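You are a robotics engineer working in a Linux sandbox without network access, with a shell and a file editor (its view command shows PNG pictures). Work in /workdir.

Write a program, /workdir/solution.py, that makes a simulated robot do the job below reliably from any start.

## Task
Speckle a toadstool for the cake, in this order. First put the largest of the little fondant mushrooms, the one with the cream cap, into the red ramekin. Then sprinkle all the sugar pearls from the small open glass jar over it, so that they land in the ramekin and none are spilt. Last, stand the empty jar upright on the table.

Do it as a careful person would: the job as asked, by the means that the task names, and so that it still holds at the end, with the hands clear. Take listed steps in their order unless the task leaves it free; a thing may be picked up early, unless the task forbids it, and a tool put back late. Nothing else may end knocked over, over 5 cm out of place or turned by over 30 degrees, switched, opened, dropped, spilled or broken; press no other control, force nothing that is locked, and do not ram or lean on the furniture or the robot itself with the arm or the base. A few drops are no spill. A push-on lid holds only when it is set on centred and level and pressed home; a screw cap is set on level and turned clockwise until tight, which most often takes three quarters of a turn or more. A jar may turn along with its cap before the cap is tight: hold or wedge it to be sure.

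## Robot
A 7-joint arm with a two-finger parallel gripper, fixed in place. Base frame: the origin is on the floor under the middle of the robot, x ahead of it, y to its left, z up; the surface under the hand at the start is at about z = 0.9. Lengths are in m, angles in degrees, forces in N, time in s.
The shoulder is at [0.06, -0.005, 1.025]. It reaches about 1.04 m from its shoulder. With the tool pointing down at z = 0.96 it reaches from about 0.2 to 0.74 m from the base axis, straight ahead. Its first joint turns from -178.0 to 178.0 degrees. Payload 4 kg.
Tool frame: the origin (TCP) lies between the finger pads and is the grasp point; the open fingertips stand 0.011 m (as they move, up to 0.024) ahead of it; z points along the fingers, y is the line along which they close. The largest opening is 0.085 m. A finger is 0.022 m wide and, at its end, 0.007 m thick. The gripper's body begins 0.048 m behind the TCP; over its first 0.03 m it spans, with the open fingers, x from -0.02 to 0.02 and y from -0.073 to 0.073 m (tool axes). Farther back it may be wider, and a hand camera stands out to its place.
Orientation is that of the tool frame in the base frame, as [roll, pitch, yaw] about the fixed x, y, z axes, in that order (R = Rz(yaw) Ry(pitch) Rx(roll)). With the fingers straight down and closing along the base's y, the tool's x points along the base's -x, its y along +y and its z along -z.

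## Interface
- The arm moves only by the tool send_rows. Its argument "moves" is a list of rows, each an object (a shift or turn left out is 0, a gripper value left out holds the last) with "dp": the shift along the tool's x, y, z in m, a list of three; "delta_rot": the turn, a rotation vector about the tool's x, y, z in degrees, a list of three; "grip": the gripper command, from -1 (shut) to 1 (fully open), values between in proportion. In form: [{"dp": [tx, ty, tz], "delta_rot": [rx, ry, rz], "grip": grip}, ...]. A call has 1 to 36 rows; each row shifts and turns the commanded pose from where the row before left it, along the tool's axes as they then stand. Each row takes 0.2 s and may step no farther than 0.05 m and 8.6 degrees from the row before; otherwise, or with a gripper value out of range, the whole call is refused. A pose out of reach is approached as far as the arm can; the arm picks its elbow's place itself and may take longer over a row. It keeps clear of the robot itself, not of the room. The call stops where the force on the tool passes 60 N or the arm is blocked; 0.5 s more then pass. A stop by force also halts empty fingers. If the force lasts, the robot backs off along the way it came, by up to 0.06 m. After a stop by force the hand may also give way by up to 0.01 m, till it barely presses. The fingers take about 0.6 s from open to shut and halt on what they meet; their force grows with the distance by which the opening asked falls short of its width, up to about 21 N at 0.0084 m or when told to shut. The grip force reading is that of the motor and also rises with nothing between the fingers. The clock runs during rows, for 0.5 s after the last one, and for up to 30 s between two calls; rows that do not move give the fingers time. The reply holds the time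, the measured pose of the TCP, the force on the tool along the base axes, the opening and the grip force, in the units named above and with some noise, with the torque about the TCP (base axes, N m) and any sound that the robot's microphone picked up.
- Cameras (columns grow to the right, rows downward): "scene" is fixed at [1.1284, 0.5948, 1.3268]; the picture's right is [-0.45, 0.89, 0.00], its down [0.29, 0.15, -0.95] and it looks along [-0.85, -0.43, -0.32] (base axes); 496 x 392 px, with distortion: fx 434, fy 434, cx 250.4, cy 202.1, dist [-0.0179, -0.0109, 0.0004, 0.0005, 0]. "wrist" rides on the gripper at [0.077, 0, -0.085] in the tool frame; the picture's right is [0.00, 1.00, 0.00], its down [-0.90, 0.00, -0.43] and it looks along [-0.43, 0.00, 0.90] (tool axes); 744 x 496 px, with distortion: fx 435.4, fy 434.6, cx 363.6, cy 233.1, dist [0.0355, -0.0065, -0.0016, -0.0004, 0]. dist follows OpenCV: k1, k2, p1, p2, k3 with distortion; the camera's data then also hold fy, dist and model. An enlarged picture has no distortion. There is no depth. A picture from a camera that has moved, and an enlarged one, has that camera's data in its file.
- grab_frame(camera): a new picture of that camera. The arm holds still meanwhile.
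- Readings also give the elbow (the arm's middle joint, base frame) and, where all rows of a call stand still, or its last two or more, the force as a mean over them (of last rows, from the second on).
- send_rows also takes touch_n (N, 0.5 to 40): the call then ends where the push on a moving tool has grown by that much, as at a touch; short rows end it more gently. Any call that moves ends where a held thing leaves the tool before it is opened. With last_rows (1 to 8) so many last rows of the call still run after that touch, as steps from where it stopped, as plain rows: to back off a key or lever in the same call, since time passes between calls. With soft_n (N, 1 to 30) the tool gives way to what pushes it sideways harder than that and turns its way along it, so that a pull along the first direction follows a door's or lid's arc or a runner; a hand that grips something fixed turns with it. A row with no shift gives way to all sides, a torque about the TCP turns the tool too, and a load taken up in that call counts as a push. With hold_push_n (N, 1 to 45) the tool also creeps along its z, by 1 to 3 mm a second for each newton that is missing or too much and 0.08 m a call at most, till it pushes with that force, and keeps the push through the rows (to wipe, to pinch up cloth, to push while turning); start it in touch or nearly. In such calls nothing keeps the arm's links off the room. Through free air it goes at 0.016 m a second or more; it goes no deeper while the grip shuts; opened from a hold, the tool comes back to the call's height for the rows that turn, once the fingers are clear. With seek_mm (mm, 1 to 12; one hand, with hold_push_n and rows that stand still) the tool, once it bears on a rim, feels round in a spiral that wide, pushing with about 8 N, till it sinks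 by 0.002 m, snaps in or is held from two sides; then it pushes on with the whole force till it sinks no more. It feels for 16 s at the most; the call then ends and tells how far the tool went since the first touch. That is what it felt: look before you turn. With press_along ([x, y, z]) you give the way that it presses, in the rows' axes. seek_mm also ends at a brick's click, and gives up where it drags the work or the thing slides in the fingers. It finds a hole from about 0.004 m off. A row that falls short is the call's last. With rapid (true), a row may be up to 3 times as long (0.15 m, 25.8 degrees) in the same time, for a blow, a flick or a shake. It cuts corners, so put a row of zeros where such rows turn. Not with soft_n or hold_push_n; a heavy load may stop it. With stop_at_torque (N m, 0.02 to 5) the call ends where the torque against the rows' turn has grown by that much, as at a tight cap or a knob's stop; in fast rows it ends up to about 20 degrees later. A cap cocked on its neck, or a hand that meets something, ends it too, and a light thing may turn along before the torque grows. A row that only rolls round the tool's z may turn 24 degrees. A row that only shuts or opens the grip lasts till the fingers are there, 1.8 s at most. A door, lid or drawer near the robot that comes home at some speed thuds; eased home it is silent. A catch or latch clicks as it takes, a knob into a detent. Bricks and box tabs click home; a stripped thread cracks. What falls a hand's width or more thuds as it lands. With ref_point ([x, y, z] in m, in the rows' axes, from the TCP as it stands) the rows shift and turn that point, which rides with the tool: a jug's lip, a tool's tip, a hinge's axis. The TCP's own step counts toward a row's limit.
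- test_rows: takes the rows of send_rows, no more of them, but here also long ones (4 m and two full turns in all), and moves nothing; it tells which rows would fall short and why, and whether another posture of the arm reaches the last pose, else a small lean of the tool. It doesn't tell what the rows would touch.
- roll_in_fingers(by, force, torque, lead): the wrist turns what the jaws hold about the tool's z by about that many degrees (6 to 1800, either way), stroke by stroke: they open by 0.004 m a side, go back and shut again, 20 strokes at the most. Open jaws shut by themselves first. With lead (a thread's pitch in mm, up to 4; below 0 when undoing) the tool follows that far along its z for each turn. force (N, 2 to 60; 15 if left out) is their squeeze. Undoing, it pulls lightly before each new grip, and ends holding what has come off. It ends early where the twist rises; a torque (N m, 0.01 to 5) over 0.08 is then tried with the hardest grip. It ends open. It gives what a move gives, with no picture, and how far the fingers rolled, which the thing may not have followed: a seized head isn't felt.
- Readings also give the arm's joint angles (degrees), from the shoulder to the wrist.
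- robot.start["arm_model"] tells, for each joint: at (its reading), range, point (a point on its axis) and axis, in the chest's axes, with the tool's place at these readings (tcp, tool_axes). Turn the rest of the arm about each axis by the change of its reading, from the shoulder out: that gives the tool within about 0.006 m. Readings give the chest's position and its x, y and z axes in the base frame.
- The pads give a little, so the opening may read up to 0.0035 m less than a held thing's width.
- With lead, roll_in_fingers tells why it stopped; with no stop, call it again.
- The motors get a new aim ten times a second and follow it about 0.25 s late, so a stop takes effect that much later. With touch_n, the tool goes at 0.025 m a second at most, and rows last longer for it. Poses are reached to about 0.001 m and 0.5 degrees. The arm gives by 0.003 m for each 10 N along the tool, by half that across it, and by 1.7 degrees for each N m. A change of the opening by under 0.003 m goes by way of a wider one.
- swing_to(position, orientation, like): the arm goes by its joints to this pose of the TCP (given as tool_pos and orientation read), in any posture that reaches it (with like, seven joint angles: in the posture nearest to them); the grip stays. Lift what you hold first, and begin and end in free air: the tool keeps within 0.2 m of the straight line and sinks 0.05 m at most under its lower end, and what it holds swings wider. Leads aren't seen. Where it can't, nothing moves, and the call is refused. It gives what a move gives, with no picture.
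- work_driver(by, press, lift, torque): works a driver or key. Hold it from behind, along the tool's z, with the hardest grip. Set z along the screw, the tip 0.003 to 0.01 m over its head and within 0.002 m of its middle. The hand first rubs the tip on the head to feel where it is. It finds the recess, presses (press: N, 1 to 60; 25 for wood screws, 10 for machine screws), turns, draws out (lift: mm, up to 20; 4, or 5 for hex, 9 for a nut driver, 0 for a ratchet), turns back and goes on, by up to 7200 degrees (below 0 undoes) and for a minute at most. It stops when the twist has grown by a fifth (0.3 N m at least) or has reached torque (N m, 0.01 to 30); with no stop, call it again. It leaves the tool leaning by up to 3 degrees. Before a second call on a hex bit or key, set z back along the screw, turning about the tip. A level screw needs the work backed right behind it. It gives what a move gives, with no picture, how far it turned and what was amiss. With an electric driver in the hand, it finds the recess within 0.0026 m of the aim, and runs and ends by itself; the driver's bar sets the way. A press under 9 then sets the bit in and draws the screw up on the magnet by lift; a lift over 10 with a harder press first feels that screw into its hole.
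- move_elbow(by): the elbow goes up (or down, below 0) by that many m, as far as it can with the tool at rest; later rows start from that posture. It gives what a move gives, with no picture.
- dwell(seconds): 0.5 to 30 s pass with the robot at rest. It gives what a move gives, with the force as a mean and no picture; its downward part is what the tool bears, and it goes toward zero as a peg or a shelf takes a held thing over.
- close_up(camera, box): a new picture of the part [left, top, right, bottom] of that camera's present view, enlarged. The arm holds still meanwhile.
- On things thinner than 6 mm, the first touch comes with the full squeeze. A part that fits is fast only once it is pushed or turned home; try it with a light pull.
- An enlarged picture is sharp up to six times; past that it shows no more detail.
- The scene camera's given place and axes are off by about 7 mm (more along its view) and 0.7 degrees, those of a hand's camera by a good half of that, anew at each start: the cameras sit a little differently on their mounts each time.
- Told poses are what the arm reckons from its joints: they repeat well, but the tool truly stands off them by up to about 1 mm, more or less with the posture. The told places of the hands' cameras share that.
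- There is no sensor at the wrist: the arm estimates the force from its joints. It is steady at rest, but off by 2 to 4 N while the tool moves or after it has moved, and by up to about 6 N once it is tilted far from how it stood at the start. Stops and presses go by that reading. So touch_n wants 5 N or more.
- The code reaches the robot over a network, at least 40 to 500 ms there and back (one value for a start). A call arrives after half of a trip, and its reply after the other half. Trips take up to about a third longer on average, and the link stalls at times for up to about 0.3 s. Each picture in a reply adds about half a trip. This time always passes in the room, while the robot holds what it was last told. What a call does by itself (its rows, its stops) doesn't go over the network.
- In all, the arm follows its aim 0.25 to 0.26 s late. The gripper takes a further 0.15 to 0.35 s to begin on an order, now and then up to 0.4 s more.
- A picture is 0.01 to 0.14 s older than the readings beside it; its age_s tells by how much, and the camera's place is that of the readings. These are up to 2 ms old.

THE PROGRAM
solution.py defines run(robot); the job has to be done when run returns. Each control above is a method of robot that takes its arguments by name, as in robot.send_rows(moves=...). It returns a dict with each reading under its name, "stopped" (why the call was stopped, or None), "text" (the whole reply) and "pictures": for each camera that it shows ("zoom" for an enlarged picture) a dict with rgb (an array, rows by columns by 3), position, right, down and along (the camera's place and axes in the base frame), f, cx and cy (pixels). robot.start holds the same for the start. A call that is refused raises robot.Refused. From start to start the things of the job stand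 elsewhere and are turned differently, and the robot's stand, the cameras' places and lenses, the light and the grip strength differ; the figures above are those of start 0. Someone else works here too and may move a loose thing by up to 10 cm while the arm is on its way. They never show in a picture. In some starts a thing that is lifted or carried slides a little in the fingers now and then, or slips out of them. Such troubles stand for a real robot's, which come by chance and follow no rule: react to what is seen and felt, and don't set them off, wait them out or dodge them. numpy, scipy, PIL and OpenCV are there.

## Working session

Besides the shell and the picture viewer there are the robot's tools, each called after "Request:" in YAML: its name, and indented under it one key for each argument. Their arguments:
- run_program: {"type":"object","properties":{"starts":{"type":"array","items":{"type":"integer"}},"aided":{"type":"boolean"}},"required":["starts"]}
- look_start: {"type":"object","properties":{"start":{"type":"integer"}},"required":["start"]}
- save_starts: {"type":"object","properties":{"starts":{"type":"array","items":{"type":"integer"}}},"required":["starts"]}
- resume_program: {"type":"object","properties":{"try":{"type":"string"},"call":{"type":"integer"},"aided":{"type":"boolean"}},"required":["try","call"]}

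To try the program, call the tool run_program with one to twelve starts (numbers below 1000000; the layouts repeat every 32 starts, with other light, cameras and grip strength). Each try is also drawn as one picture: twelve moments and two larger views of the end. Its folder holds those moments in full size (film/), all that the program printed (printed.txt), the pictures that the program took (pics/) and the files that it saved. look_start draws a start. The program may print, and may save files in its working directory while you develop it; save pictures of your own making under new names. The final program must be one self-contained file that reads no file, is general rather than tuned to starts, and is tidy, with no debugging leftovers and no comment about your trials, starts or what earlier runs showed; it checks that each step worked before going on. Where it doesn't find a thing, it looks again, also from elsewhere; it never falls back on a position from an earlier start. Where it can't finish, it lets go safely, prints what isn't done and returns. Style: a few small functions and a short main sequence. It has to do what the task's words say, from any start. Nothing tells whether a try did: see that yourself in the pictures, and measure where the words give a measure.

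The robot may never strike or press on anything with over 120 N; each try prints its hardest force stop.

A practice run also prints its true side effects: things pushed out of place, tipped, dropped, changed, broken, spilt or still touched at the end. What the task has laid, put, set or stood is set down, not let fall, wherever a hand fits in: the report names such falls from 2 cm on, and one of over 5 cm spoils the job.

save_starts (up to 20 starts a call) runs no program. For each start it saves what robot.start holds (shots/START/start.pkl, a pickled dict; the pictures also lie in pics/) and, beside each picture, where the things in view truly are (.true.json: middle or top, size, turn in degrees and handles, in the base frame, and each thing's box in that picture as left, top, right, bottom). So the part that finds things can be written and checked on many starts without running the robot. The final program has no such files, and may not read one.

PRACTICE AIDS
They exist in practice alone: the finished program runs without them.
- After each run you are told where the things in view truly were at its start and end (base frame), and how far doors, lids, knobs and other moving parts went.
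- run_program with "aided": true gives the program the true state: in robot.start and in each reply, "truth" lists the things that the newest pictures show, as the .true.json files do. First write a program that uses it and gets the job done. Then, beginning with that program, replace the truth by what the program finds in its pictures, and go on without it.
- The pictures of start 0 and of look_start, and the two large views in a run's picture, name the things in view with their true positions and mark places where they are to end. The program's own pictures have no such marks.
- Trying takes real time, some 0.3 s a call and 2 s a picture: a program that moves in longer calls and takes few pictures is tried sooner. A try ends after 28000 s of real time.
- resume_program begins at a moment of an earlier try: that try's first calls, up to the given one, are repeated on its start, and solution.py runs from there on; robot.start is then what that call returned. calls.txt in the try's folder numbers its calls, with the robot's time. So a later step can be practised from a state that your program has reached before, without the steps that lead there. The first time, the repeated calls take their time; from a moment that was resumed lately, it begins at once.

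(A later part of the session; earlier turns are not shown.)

View /workdir/v/m0.png

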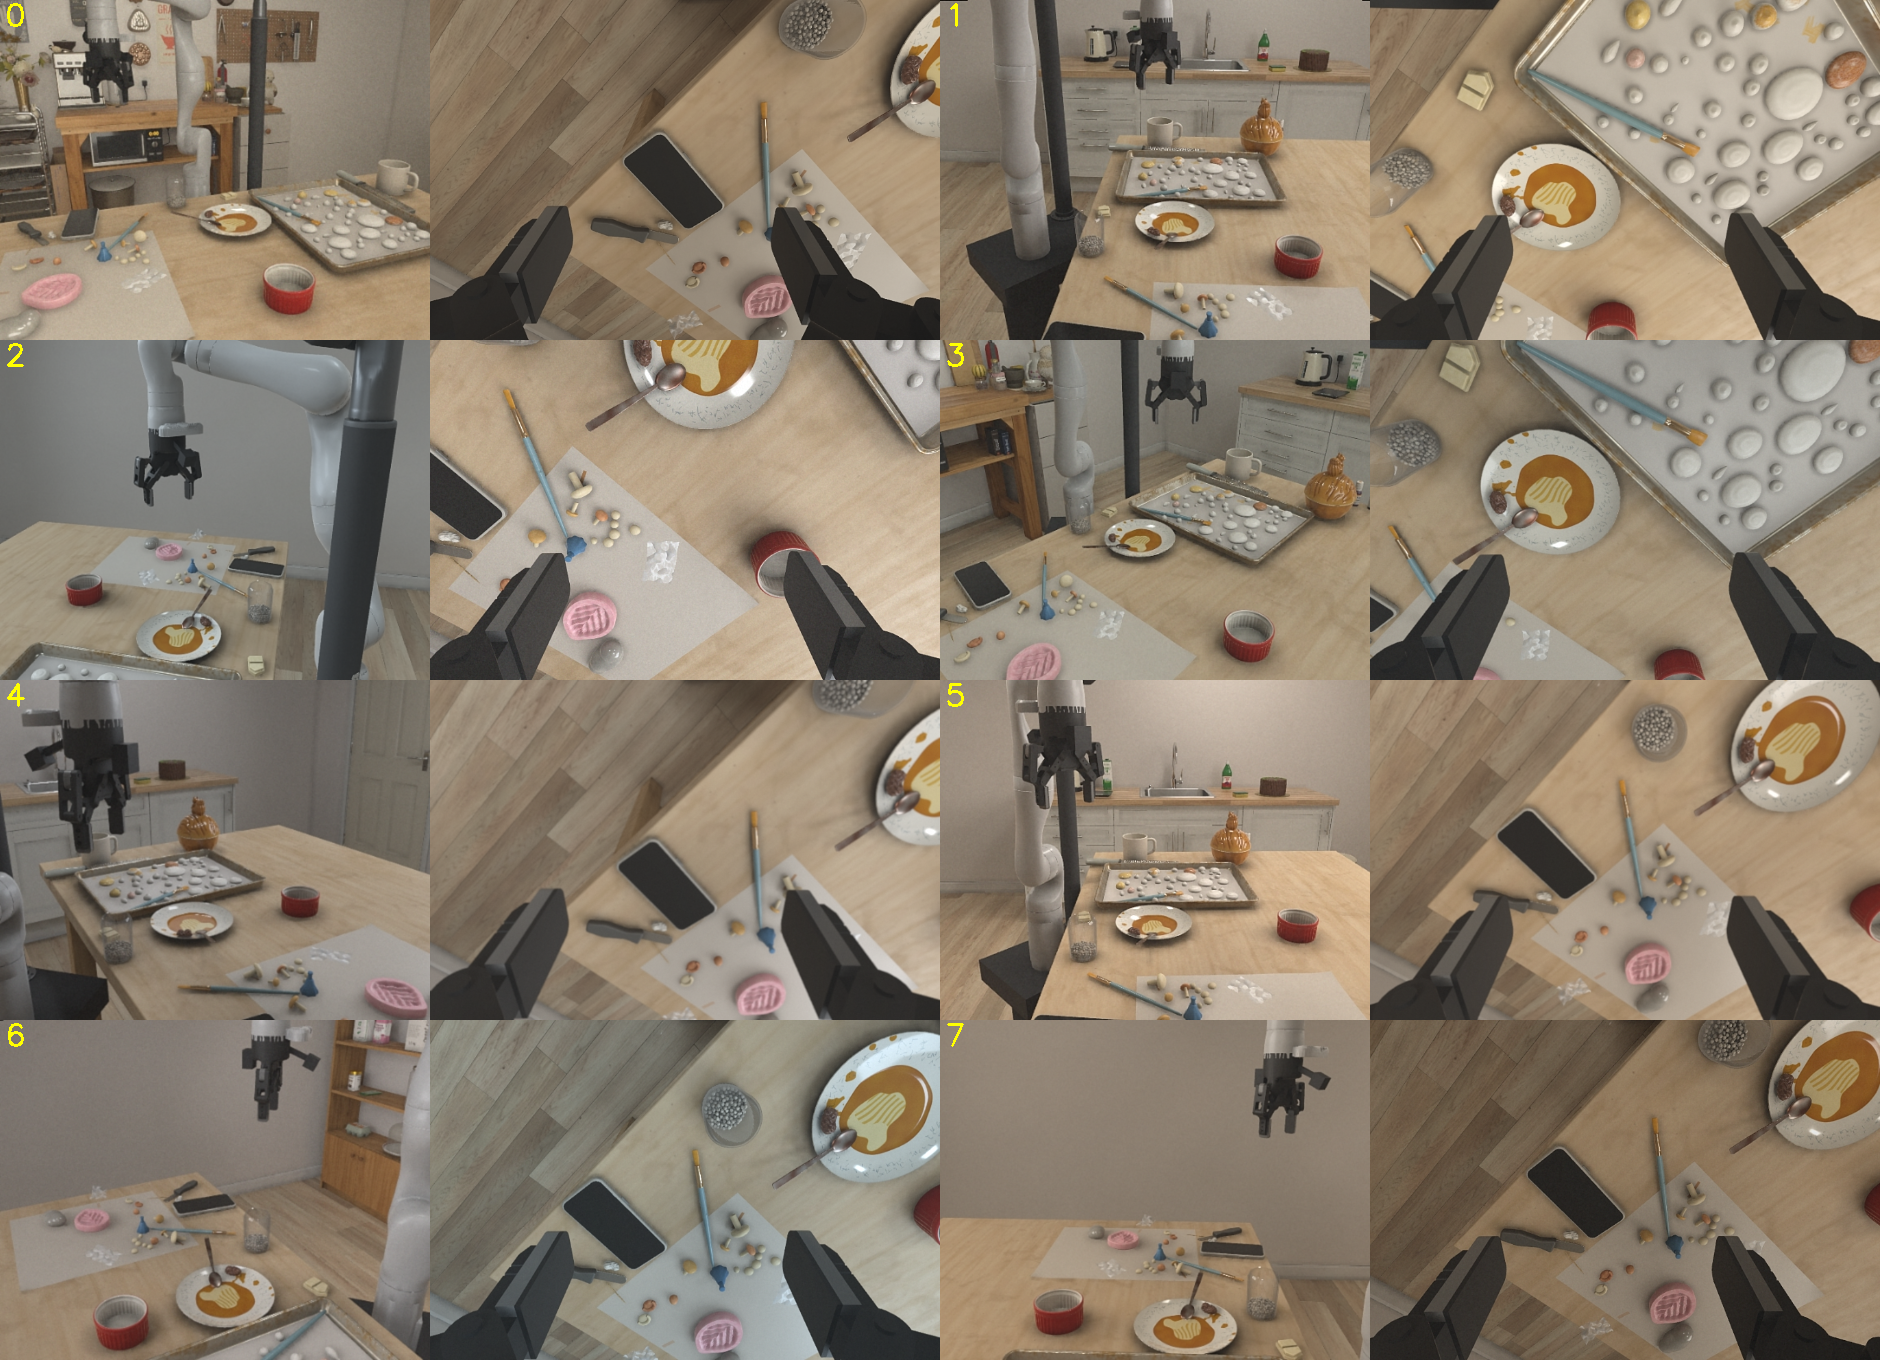

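View /workdir/v/m3.png

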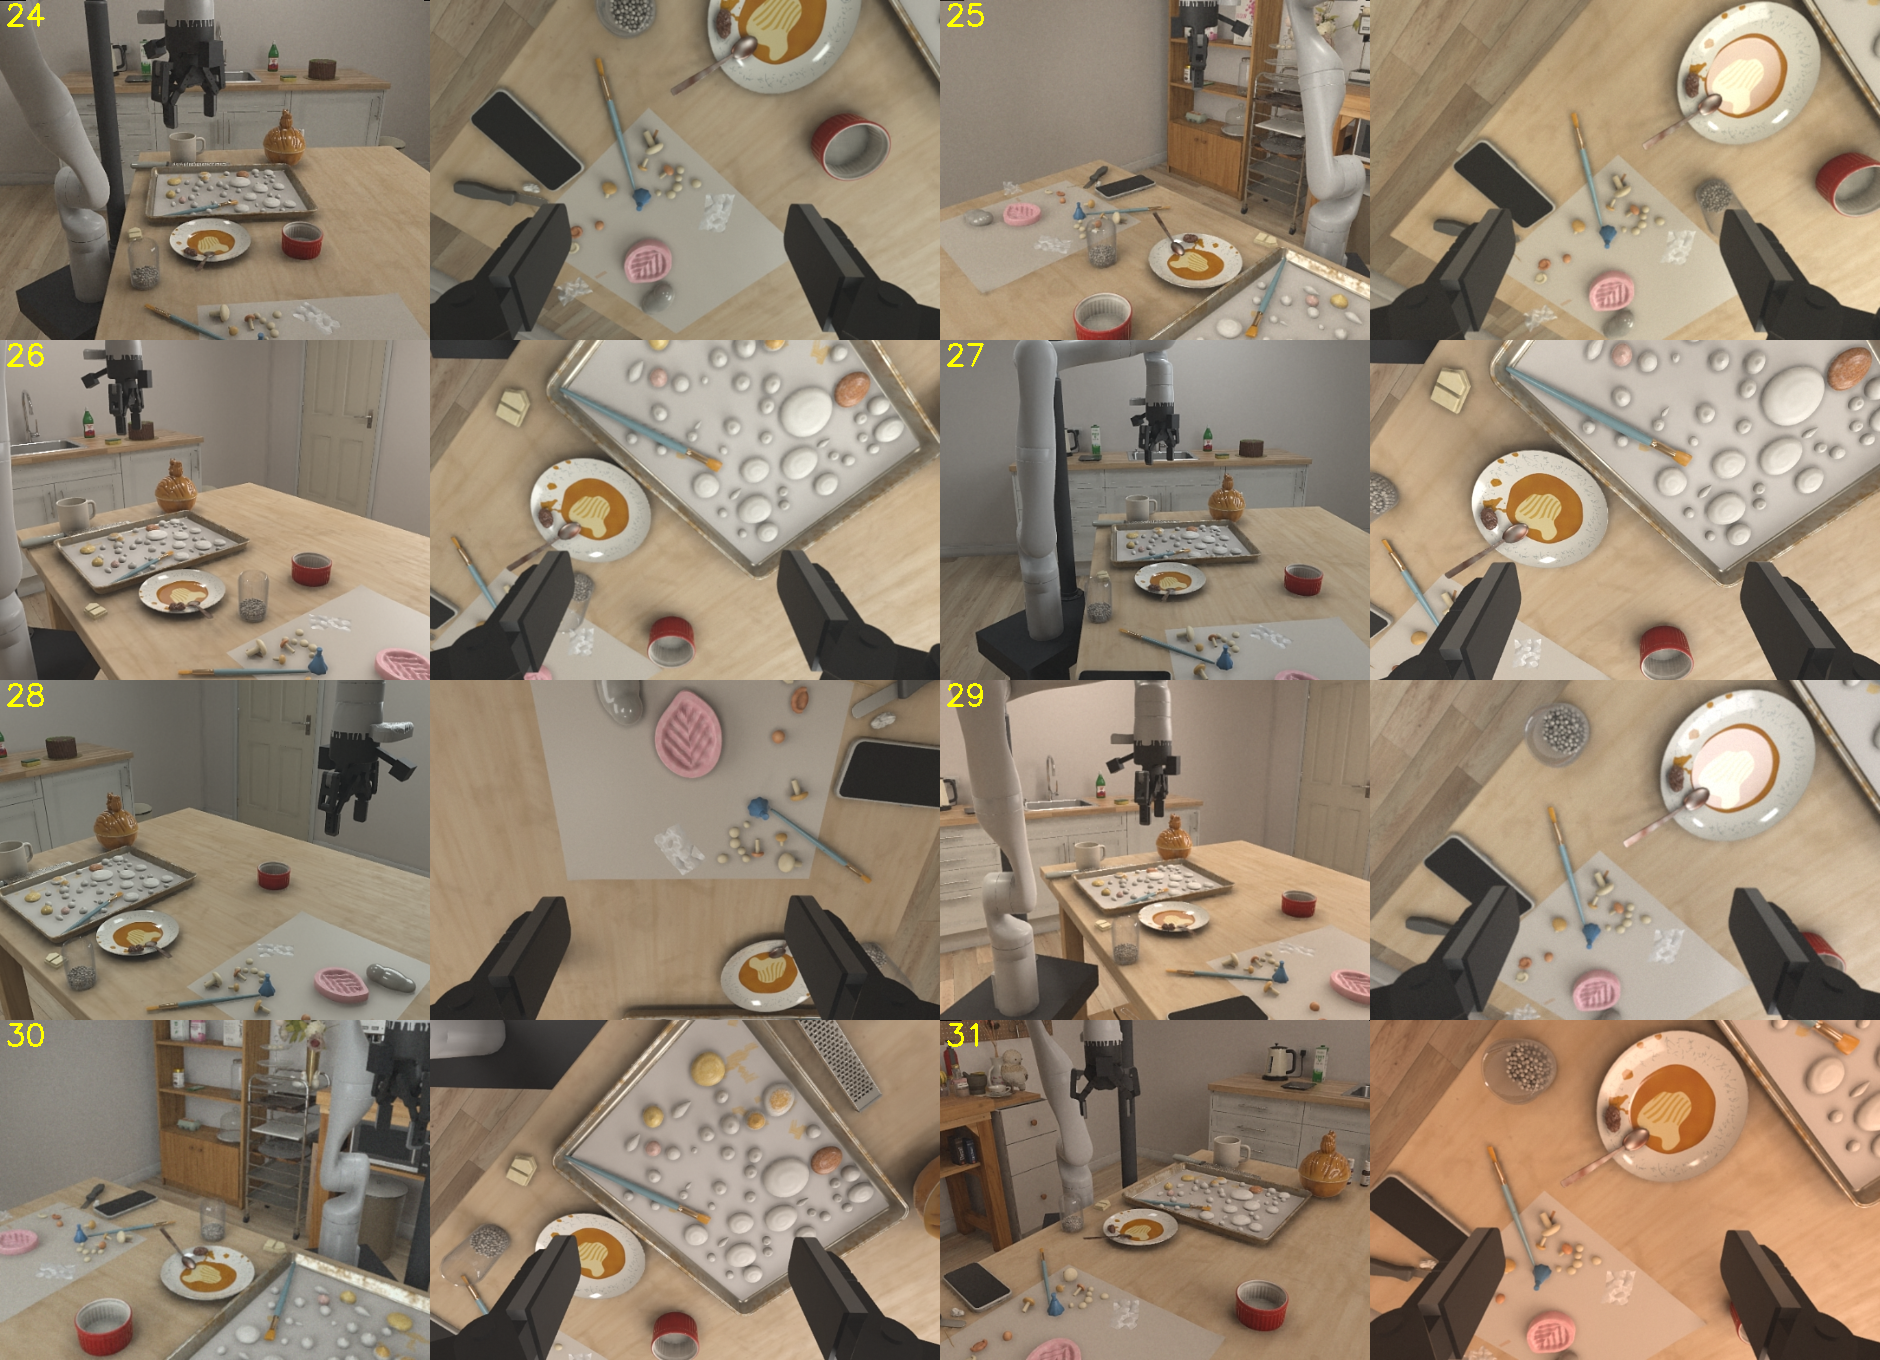

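```bash
cd /workdir; cat > lib0.py <<'E'
import numpy as np, cv2, pickle
from scipy.spatial.transform import Rotation as Rot

def pose(r):
    return np.array(r['tool_pos'],float), Rot.from_euler('xyz',r['orientation'],degrees=True).as_matrix()

def frame(az, dip):
    """tool z points toward azimuth az, dip below horizontal; camera on top."""
    a,d=np.radians([az,dip])
    z=np.array([np.cos(a)*np.cos(d),np.sin(a)*np.cos(d),-np.sin(d)])
    x=np.array([np.cos(a)*np.sin(d),np.sin(a)*np.sin(d),np.cos(d)])
    return np.column_stack([x,np.cross(z,x),z])

def rows_to(p0,R0,p1,R1,step=0.04,turn=8.0):
    w=Rot.from_matrix(R0.T@R1).as_rotvec()
    n=int(max(1,np.ceil(np.linalg.norm(p1-p0)/step),np.ceil(np.degrees(np.linalg.norm(w))/turn)))
    rows=[];R=R0
    for i in range(n):
        rows.append(dict(dp=(R.T@(p1-p0)/n).tolist(),delta_rot=np.degrees(w/n).tolist()))
        R=R@Rot.from_rotvec(w/n).as_matrix()
    return rows

class Arm:
    def __init__(s,robot): s.r=robot; s.last=robot.start
    def go(s,p,R,step=0.04,turn=8.0,**kw):
        rows=rows_to(*pose(s.last),np.array(p,float),R,step,turn)
        for i in range(0,len(rows),36):
            s.last=s.r.send_rows(moves=rows[i:i+36],**kw)
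        q,Q=pose(s.last)
        print('go',np.round(p,3),'err',np.round((q-p)*1000,1),round(np.degrees(Rot.from_matrix(Q.T@R).magnitude()),2),s.last['stopped'],s.last['joint angles'],s.last['ft_force'])
        return s.last
    def grip(s,g,n=1):
        s.last=s.r.send_rows(moves=[dict(grip=g)]*n); print('grip',g,s.last['opening'],s.last['grip_force']); return s.last
E
cat lib0.py > solution.py; cat >> solution.py <<'E'

def run(robot):
    a=Arm(robot)
    T={}
    for t in robot.start['truth']:
        T.setdefault(t['name'],t)
    m=np.array(T['fondant mushroom']['centre']); j=np.array(T['open jar of sugar pearls']['centre']); k=np.array(T['ramekin']['centre'])
    def look(target,az,dip,dist):
        R=frame(az,dip)
        along=R@np.array([-0.43,0,0.903])
        p=target-along*dist-R@np.array([0.077,0,-0.085])
        r=a.go(p,R)
        print(r['text'], list(r['pictures']))
        return r
    look(m,180,90,0.22)
    robot.close_up(camera='wrist',box=[290,180,440,280])
    look(m,180,65,0.2)
    robot.close_up(camera='wrist',box=[290,180,440,280])
    look(m,180,90,0.35)
    look(j+[0,0,0.0],180,65,0.27)
    robot.close_up(camera='wrist',box=[240,150,490,316])
    look(j+[0,0,0.0],180,90,0.27)
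    robot.close_up(camera='wrist',box=[240,150,490,316])
    robot.close_up(camera='scene',box=[165,190,245,253])
    look(k,220,90,0.27)
    robot.close_up(camera='wrist',box=[240,150,490,316])
E
```

```text
(no output)
```

Request:
run_program:
  starts: [0]
  aided: true

```text
start 0: the program ran to its end; ended at 13 s after 12 calls; force stops 0; side effects: none; picture: runs/003_start0/film.png
truly, at the start (base frame, m): fondant mushroom middle [0.506, 0.098, 0.913], turned -150.0 degrees; ramekin middle [0.572, 0.466, 0.923], turned 166.0 degrees; open jar of sugar pearls middle [0.298, 0.066, 0.942], turned 45.0 degrees; work table top [0.509, 0.467, 0.9], turned 135.0 degrees; phone side button middle [0.466, -0.067, 0.905], slid to -0.0 (shut 0.0, open 0.001); phone middle [0.511, -0.083, 0.905], turned 128.0 degrees; fine paintbrush middle [0.49, 0.049, 0.904], turned -170.0 degrees; icing lump middle [0.589, -0.099, 0.906], turned 74.0 degrees; fondant mushroom middle [0.592, 0.025, 0.91], turned -21.0 degrees; fondant mushroom middle [0.545, 0.085, 0.907], turned 155.0 degrees; icing spatula middle [0.603, -0.146, 0.907], turned 74.0 degrees; blue plunger middle [0.607, 0.078, 0.931], slid to -0.0 (shut 0.0, open 0.005); ganache lump middle [0.347, 0.196, 0.921], turned -173.0 degrees; chocolatey teaspoon middle [0.395, 0.185, 0.924], turned 119.0 degrees; fondant mushroom middle [0.56, 0.118, 0.908], turned -39.0 degrees; flower plunger mould middle [0.607, 0.078, 0.913], turned 135.0 degrees
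truly, at the end (base frame, m): fondant mushroom middle [0.506, 0.098, 0.913], turned -150.0 degrees; ramekin middle [0.572, 0.466, 0.923], turned 166.0 degrees; open jar of sugar pearls middle [0.298, 0.066, 0.942], turned 45.0 degrees; work table top [0.509, 0.467, 0.9], turned 135.0 degrees; unpainted meringue drop middle [0.383, 0.504, 0.909], turned 144.0 degrees; unpainted meringue mushroom cap middle [0.38, 0.544, 0.91], turned 133.0 degrees; unpainted meringue drop middle [0.344, 0.469, 0.909], turned 144.0 degrees; unpainted meringue mushroom cap middle [0.338, 0.52, 0.911], turned 139.0 degrees; meringue stem middle [0.312, 0.487, 0.908], turned 137.0 degrees; unpainted meringue mushroom cap middle [0.297, 0.44, 0.91], turned 137.0 degrees; unpainted meringue drop middle [0.331, 0.564, 0.91], turned 145.0 degrees; paint plate middle [0.341, 0.265, 0.91], turned 135.0 degrees; cling film scrap middle [0.638, 0.202, 0.903], its own corners [[0.68, 0.218, 0.906], [0.603, 0.232, 0.901], [0.598, 0.185, 0.907], [0.671, 0.172, 0.907]], 92% lying open; chocolatey teaspoon middle [0.395, 0.185, 0.924], turned 119.0 degrees; unpainted meringue drop middle [0.308, 0.559, 0.91], turned 143.0 degrees; white chocolate button middle [0.581, 0.167, 0.904], turned 135.0 degrees
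truly, parts that move: phone side button slides from 0 (shut) to 1 (open) mm: -0 at the start, -0 to -0 on the way, -0 at the end; blue plunger slides from 0 (shut) to 5 (open) mm: -0 at the start, -0 to -0 on the way, -0 at the end
-172.5]
elbow: [0.3562, 0.128, 1.2951]
joints allow a turn about the tool's z of: [10.0, -360.0]
chest position: [-0.0, 0.0, 1.0247]
chest axes: [[1.0, 0.0, 0.0], [0.0, 1.0, 0.0], [0.0, 0.0, 1.0]] []
go [0.433 0.098 1.144] err [-0.7  0.   0.6] 0.37 None [67.4, 16.9, 74.1, 79.5, -16.6, 95.4, -175.7] [0.9, -2.4, -2.5]
t: 5.8
tool_pos: [0.4318, 0.098, 1.1446]
orientation: [179.7, 0.1, 179.8]
ft_force: [0.9, -2.4, -2.5]
moment: [0.62, 0.19, 0.03]
opening: 0.0852
grip_force: 0.0
joint angles: [67.4, 16.9, 74.1, 79.5, -16.6, 95.4, -175.7]
elbow: [0.1191, 0.1142, 1.4259]
joints allow a turn about the tool's z of: [30.0, -360.0]
chest position: [-0.0, 0.0, 1.0247]
chest axes: [[1.0, 0.0, 0.0], [0.0, 1.0, -0.0001], [0.0, 0.0001, 1.0]] []
go [0.33  0.066 1.102] err [ 0.5 -0.3 -0.6] 0.27 None [59.2, 22.9, 73.5, 88.0, -15.3, 109.4, -164.4] [0.3, -2.8, -0.2]
t: 7.2
tool_pos: [0.3302, 0.0657, 1.1019]
orientation: [-179.8, -24.8, 179.9]
ft_force: [0.3, -2.8, -0.2]
moment: [0.62, 0.21, -0.02]
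opening: 0.0852
grip_force: 0.0
joint angles: [59.2, 22.9, 73.5, 88.0, -15.3, 109.4, -164.4]
elbow: [0.1549, 0.1409, 1.4101]
joints allow a turn about the tool's z of: [30.0, -360.0]
chest position: [-0.0, 0.0, 1.0247]
chest axes: [[1.0, 0.0, 0.0], [0.0, 1.0, 0.0], [0.0, 0.0, 1.0]] []
go [0.259 0.066 1.101] err [-0.3  0.2  0.3] 0.22 None [107.6, 35.4, 140.6, 109.5, -21.8, 98.7, -144.7] [1.5, -1.6, -2.1]
t: 9.4
tool_pos: [0.2586, 0.0662, 1.1011]
orientation: [180.0, -0.1, -179.8]
ft_force: [1.5, -1.6, -2.1]
moment: [0.42, 0.38, 0.06]
opening: 0.0852
grip_force: 0.0
joint angles: [107.6, 35.4, 140.6, 109.5, -21.8, 98.7, -144.7]
elbow: [0.001, 0.2401, 1.366]
joints allow a turn about the tool's z of: [60.0, 0.0]
chest position: [-0.0, 0.0, 1.0247]
chest axes: [[1.0, 0.0, 0.0], [0.0, 1.0, 0.0], [0.0, 0.0, 1.0]] []
go [0.542 0.441 1.082] err [-11.9 -16.2  -1.2] 1.71 None [49.0, 57.1, 71.3, 13.4, -64.1, 117.9, -176.3] [-0.7, -1.6, -0.7]
t: 13.2
tool_pos: [0.5301, 0.4247, 1.0806]
orientation: [179.9, -0.1, -141.7]
ft_force: [-0.7, -1.6, -0.7]
moment: [0.26, -0.12, 0.09]
opening: 0.0852
grip_force: 0.0
joint angles: [49.0, 57.1, 71.3, 13.4, -64.1, 117.9, -176.3]
elbow: [0.3009, 0.262, 1.2488]
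out of reach, approached as far as the arm can: row 12 (row 12: joint 6, 7 at its end (1 is at the shoulder); short by 0.021 m and 2.0 degrees)
joints allow a turn about the tool's z of: [0.0, -350.0]
chest position: [-0.0, 0.0, 1.0247]
chest axes: [[1.0, 0.0, 0.0], [0.0, 1.0, 0.0], [0.0, 0.0, 1.0]] []
```

```bash
cd /workdir; ls -R runs/003_start0; grep -E "^go" runs/003_start0/printed.txt; cat runs/003_start0/calls.txt | cut -c1-200; cat runs/003_start0/pics/*zoom*.json | head -c 600
```

```text
runs/003_start0:
calls.txt
film
film.png
pics
printed.txt
solution.py

runs/003_start0/film:
00_0s.png
01_0s.png
02_6s.png
03_6s.png
04_6s.png
05_6s.png
06_13s.png
07_13s.png
08_13s.png
09_13s.png
10_13s.png
11_13s.png

runs/003_start0/pics:
000_scene.json
000_scene.png
000_wrist.json
000_wrist.png
002_zoom.json
002_zoom.png
004_zoom.json
004_zoom.png
008_zoom.json
008_zoom.png
010_zoom.json
010_zoom.png
011_zoom.json
011_zoom.png
014_zoom.json
014_zoom.png
go [0.488 0.098 1.027] err [ 0.   0.5 -0.3] 0.24 None [46.9, 23.6, 50.2, 88.1, -18.2, 77.1, -174.9] [-2.1, -3.4, 0.5]
go [0.538 0.098 1.003] err [ 0.2 -0.5  1. ] 0.21 None [24.7, 49.4, 42.3, 50.6, -27.7, 113.5, -172.5] [-1.2, 1.0, 0.0]
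go [0.433 0.098 1.144] err [-0.7  0.   0.6] 0.37 None [67.4, 16.9, 74.1, 79.5, -16.6, 95.4, -175.7] [0.9, -2.4, -2.5]
go [0.33  0.066 1.102] err [ 0.5 -0.3 -0.6] 0.27 None [59.2, 22.9, 73.5, 88.0, -15.3, 109.4, -164.4] [0.3, -2.8, -0.2]
go [0.259 0.066 1.101] err [-0.3  0.2  0.3] 0.22 None [107.6, 35.4, 140.6, 109.5, -21.8, 98.7, -144.7] [1.5, -1.6, -2.1]
go [0.542 0.441 1.082] err [-11.9 -16.2  -1.2] 1.71 None [49.0, 57.1, 71.3, 13.4, -64.1, 117.9, -176.3] [-0.7, -1.6, -0.7]
1 2.3 s send_rows
2 2.4 s close_up
3 4.0 s send_rows
4 4.1 s close_up
5 5.8 s send_rows
6 7.2 s send_rows
7 7.2 s close_up
8 9.4 s send_rows
9 9.5 s close_up
10 9.6 s close_up
11 13.2 s send_rows
12 13.3 s close_up
{"position": [0.4123, 0.0985, 1.1105], "right": [-0.0013, 1.0, -0.0016], "down": [0.9038, 0.0019, 0.4281], "along": [0.4281, -0.0009, -0.9038], "f": 2162.3, "cx": 365.0, "cy": 265.4, "age_s": 0.055}{"position": [0.5054, 0.0971, 1.1129], "right": [-0.005, 1.0, 0.0024], "down": [0.9999, 0.005, 0.0104], "along": [0.0104, 0.0025, -0.9999], "f": 2162.3, "cx": 365.0, "cy": 265.4, "age_s": 0.045}{"position": [0.2968, 0.0661, 1.2103], "right": [-0.0014, 1.0, -0.0029], "down": [0.9999, 0.0015, 0.0114], "along": [0.0114, -0.0029, -0.9999], "f": 1299.3, "cx": 367.7, "cy": 250.0, "age_s": 0.051}{"position
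```

View /workdir/runs/003_start0/film.png

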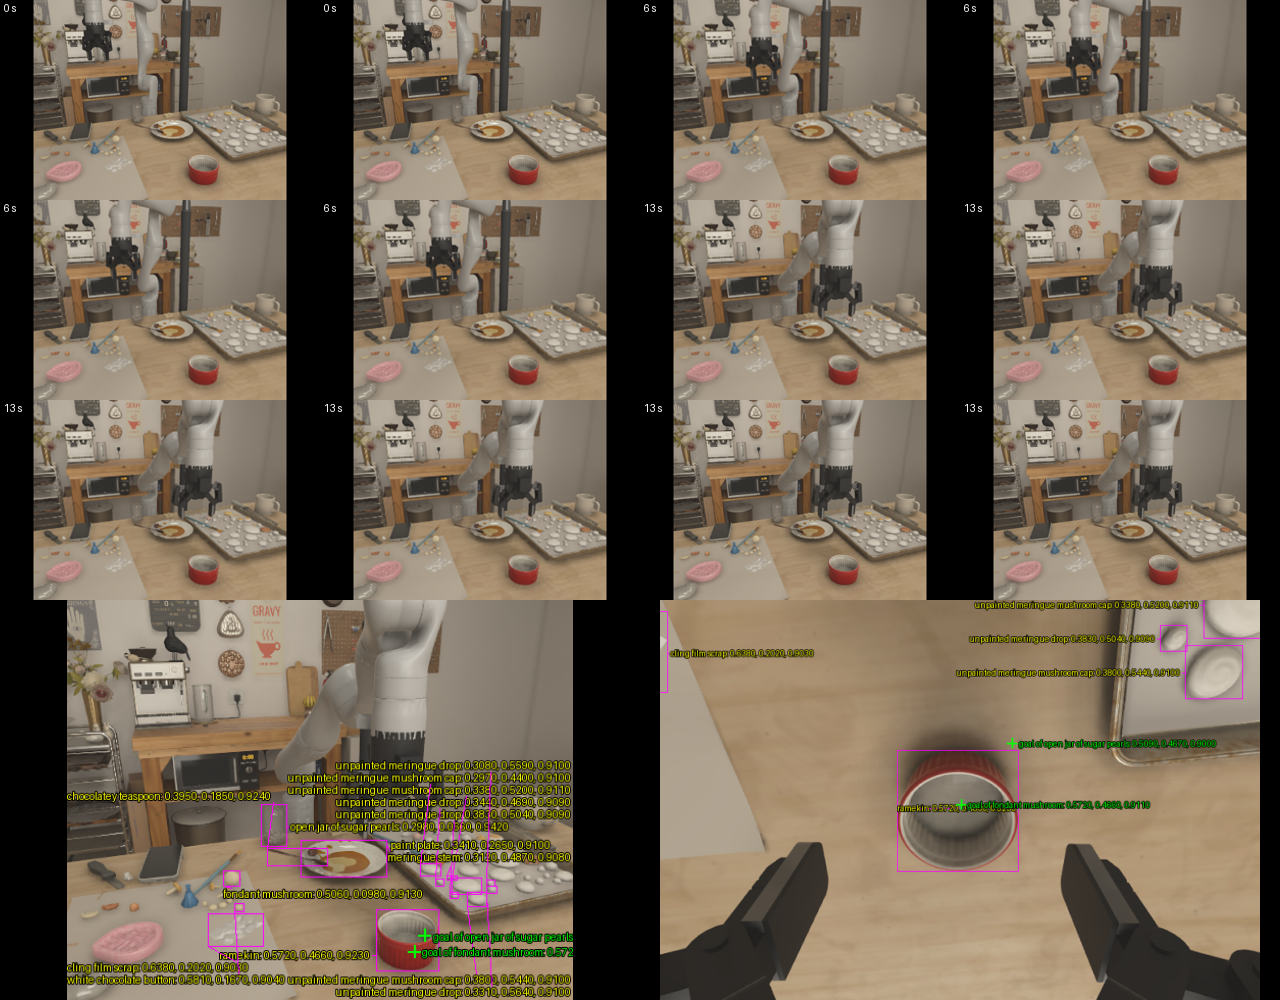

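```bash
cd /workdir; cat > mo.py <<'E'
import sys,cv2,numpy as np
# mo.py out cols width files...
out,cols,w=sys.argv[1],int(sys.argv[2]),int(sys.argv[3]); fs=sys.argv[4:]
ims=[]
for f in fs:
    a=cv2.imread(f); h=int(w*2/3)
    s=min(w/a.shape[1],h/a.shape[0]); a=cv2.resize(a,None,fx=s,fy=s,interpolation=cv2.INTER_AREA if s<1 else cv2.INTER_CUBIC)
    b=np.zeros((h,w,3),np.uint8); b[:a.shape[0],:a.shape[1]]=a[:h,:w]
    cv2.putText(b,'/'.join(f.split('/')[-3::2]).replace('.png',''),(3,14),0,0.45,(0,255,255),1); ims.append(b)
while len(ims)%cols: ims.append(ims[0]*0)
cv2.imwrite(out,np.vstack([np.hstack(ims[i:i+cols]) for i in range(0,len(ims),cols)]))
E
python3 mo.py v/a.png 2 744 runs/003_start0/pics/*zoom.png
```

```text
(no output)
```

View /workdir/v/a.png

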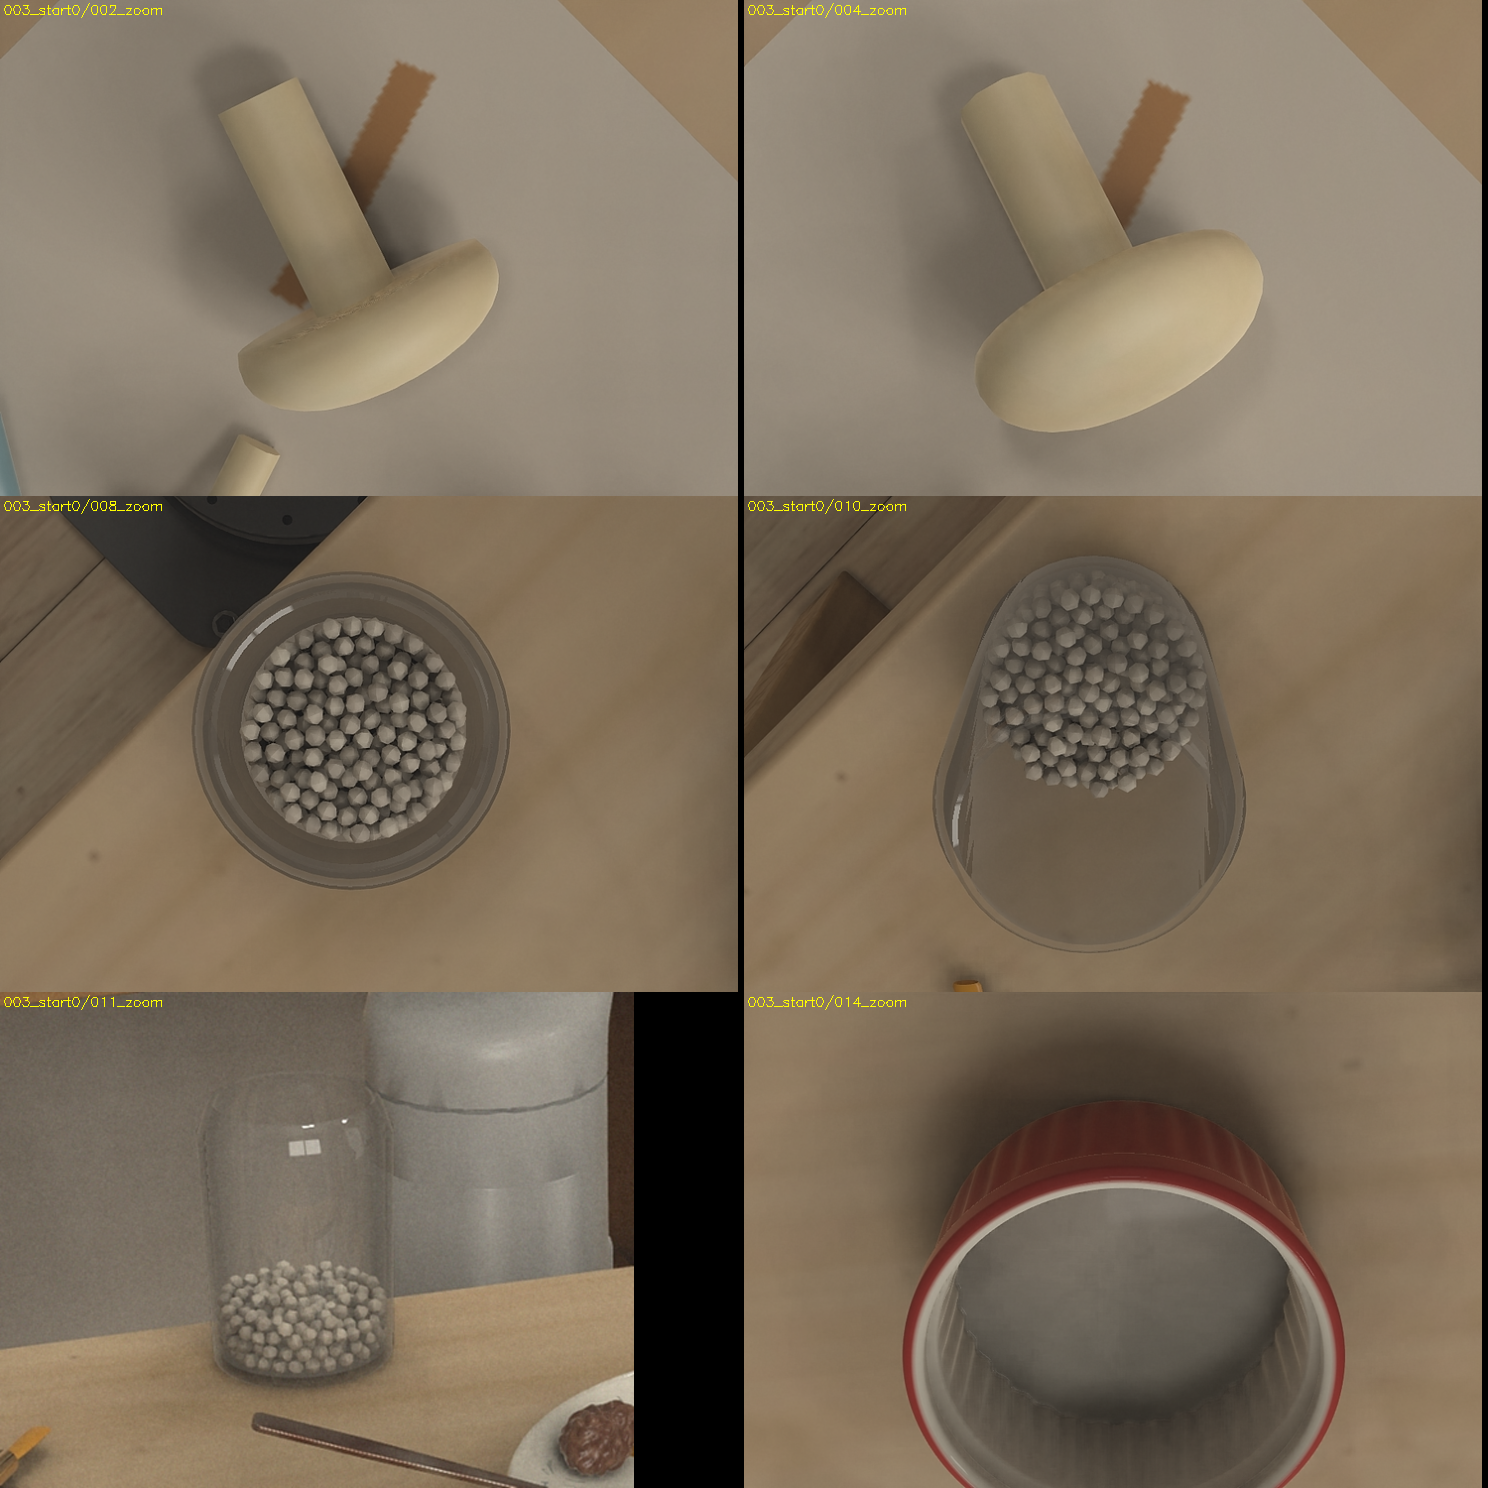

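```bash
cd /workdir; cat > h.py <<'E'
import pickle, numpy as np, cv2
ims=[]
for i in [4,6,7,28,29,22,17,24]:
    s=pickle.load(open(f'shots/{i}/start.pkl','rb')); p=s['pictures']['scene']
    def pr(X):
        d=np.array(X)-p['position']; return (int(round(p['cx']+p['f']*(d@p['right'])/(d@p['along']))),int(round(p['cy']+p['f']*(d@p['down'])/(d@p['along']))))
    t=np.array(s['tool_pos']); u,v=pr(t)
    a=cv2.copyMakeBorder(p['rgb'],200,200,200,200,cv2.BORDER_CONSTANT)
    c=a[v+200-150:v+200+30,u+200-75:u+200+75]; c=cv2.resize(c,None,fx=3,fy=3,interpolation=cv2.INTER_CUBIC)
    c=np.clip((c/255.)**0.6*255,0,255).astype(np.uint8)
    for X in ([0,0,0],[-0.077,0,0.085],[0,0,0.048],[0,0,0.1],[0,0,0.15],[0,0,0.2],[0.05,0,0.1],[-0.1,0,0.1]):
        q=pr(t+X); cv2.circle(c,((q[0]-u+75)*3,(q[1]-v+150)*3),3,(255,0,0),-1)
    cv2.putText(c,str(i),(5,25),0,1,(255,255,0),2); ims.append(c)
cv2.imwrite('v/a.png',np.vstack([np.hstack(ims[:4]),np.hstack(ims[4:])])[...,::-1])
E
python3 h.py
```

```text
(no output)
```

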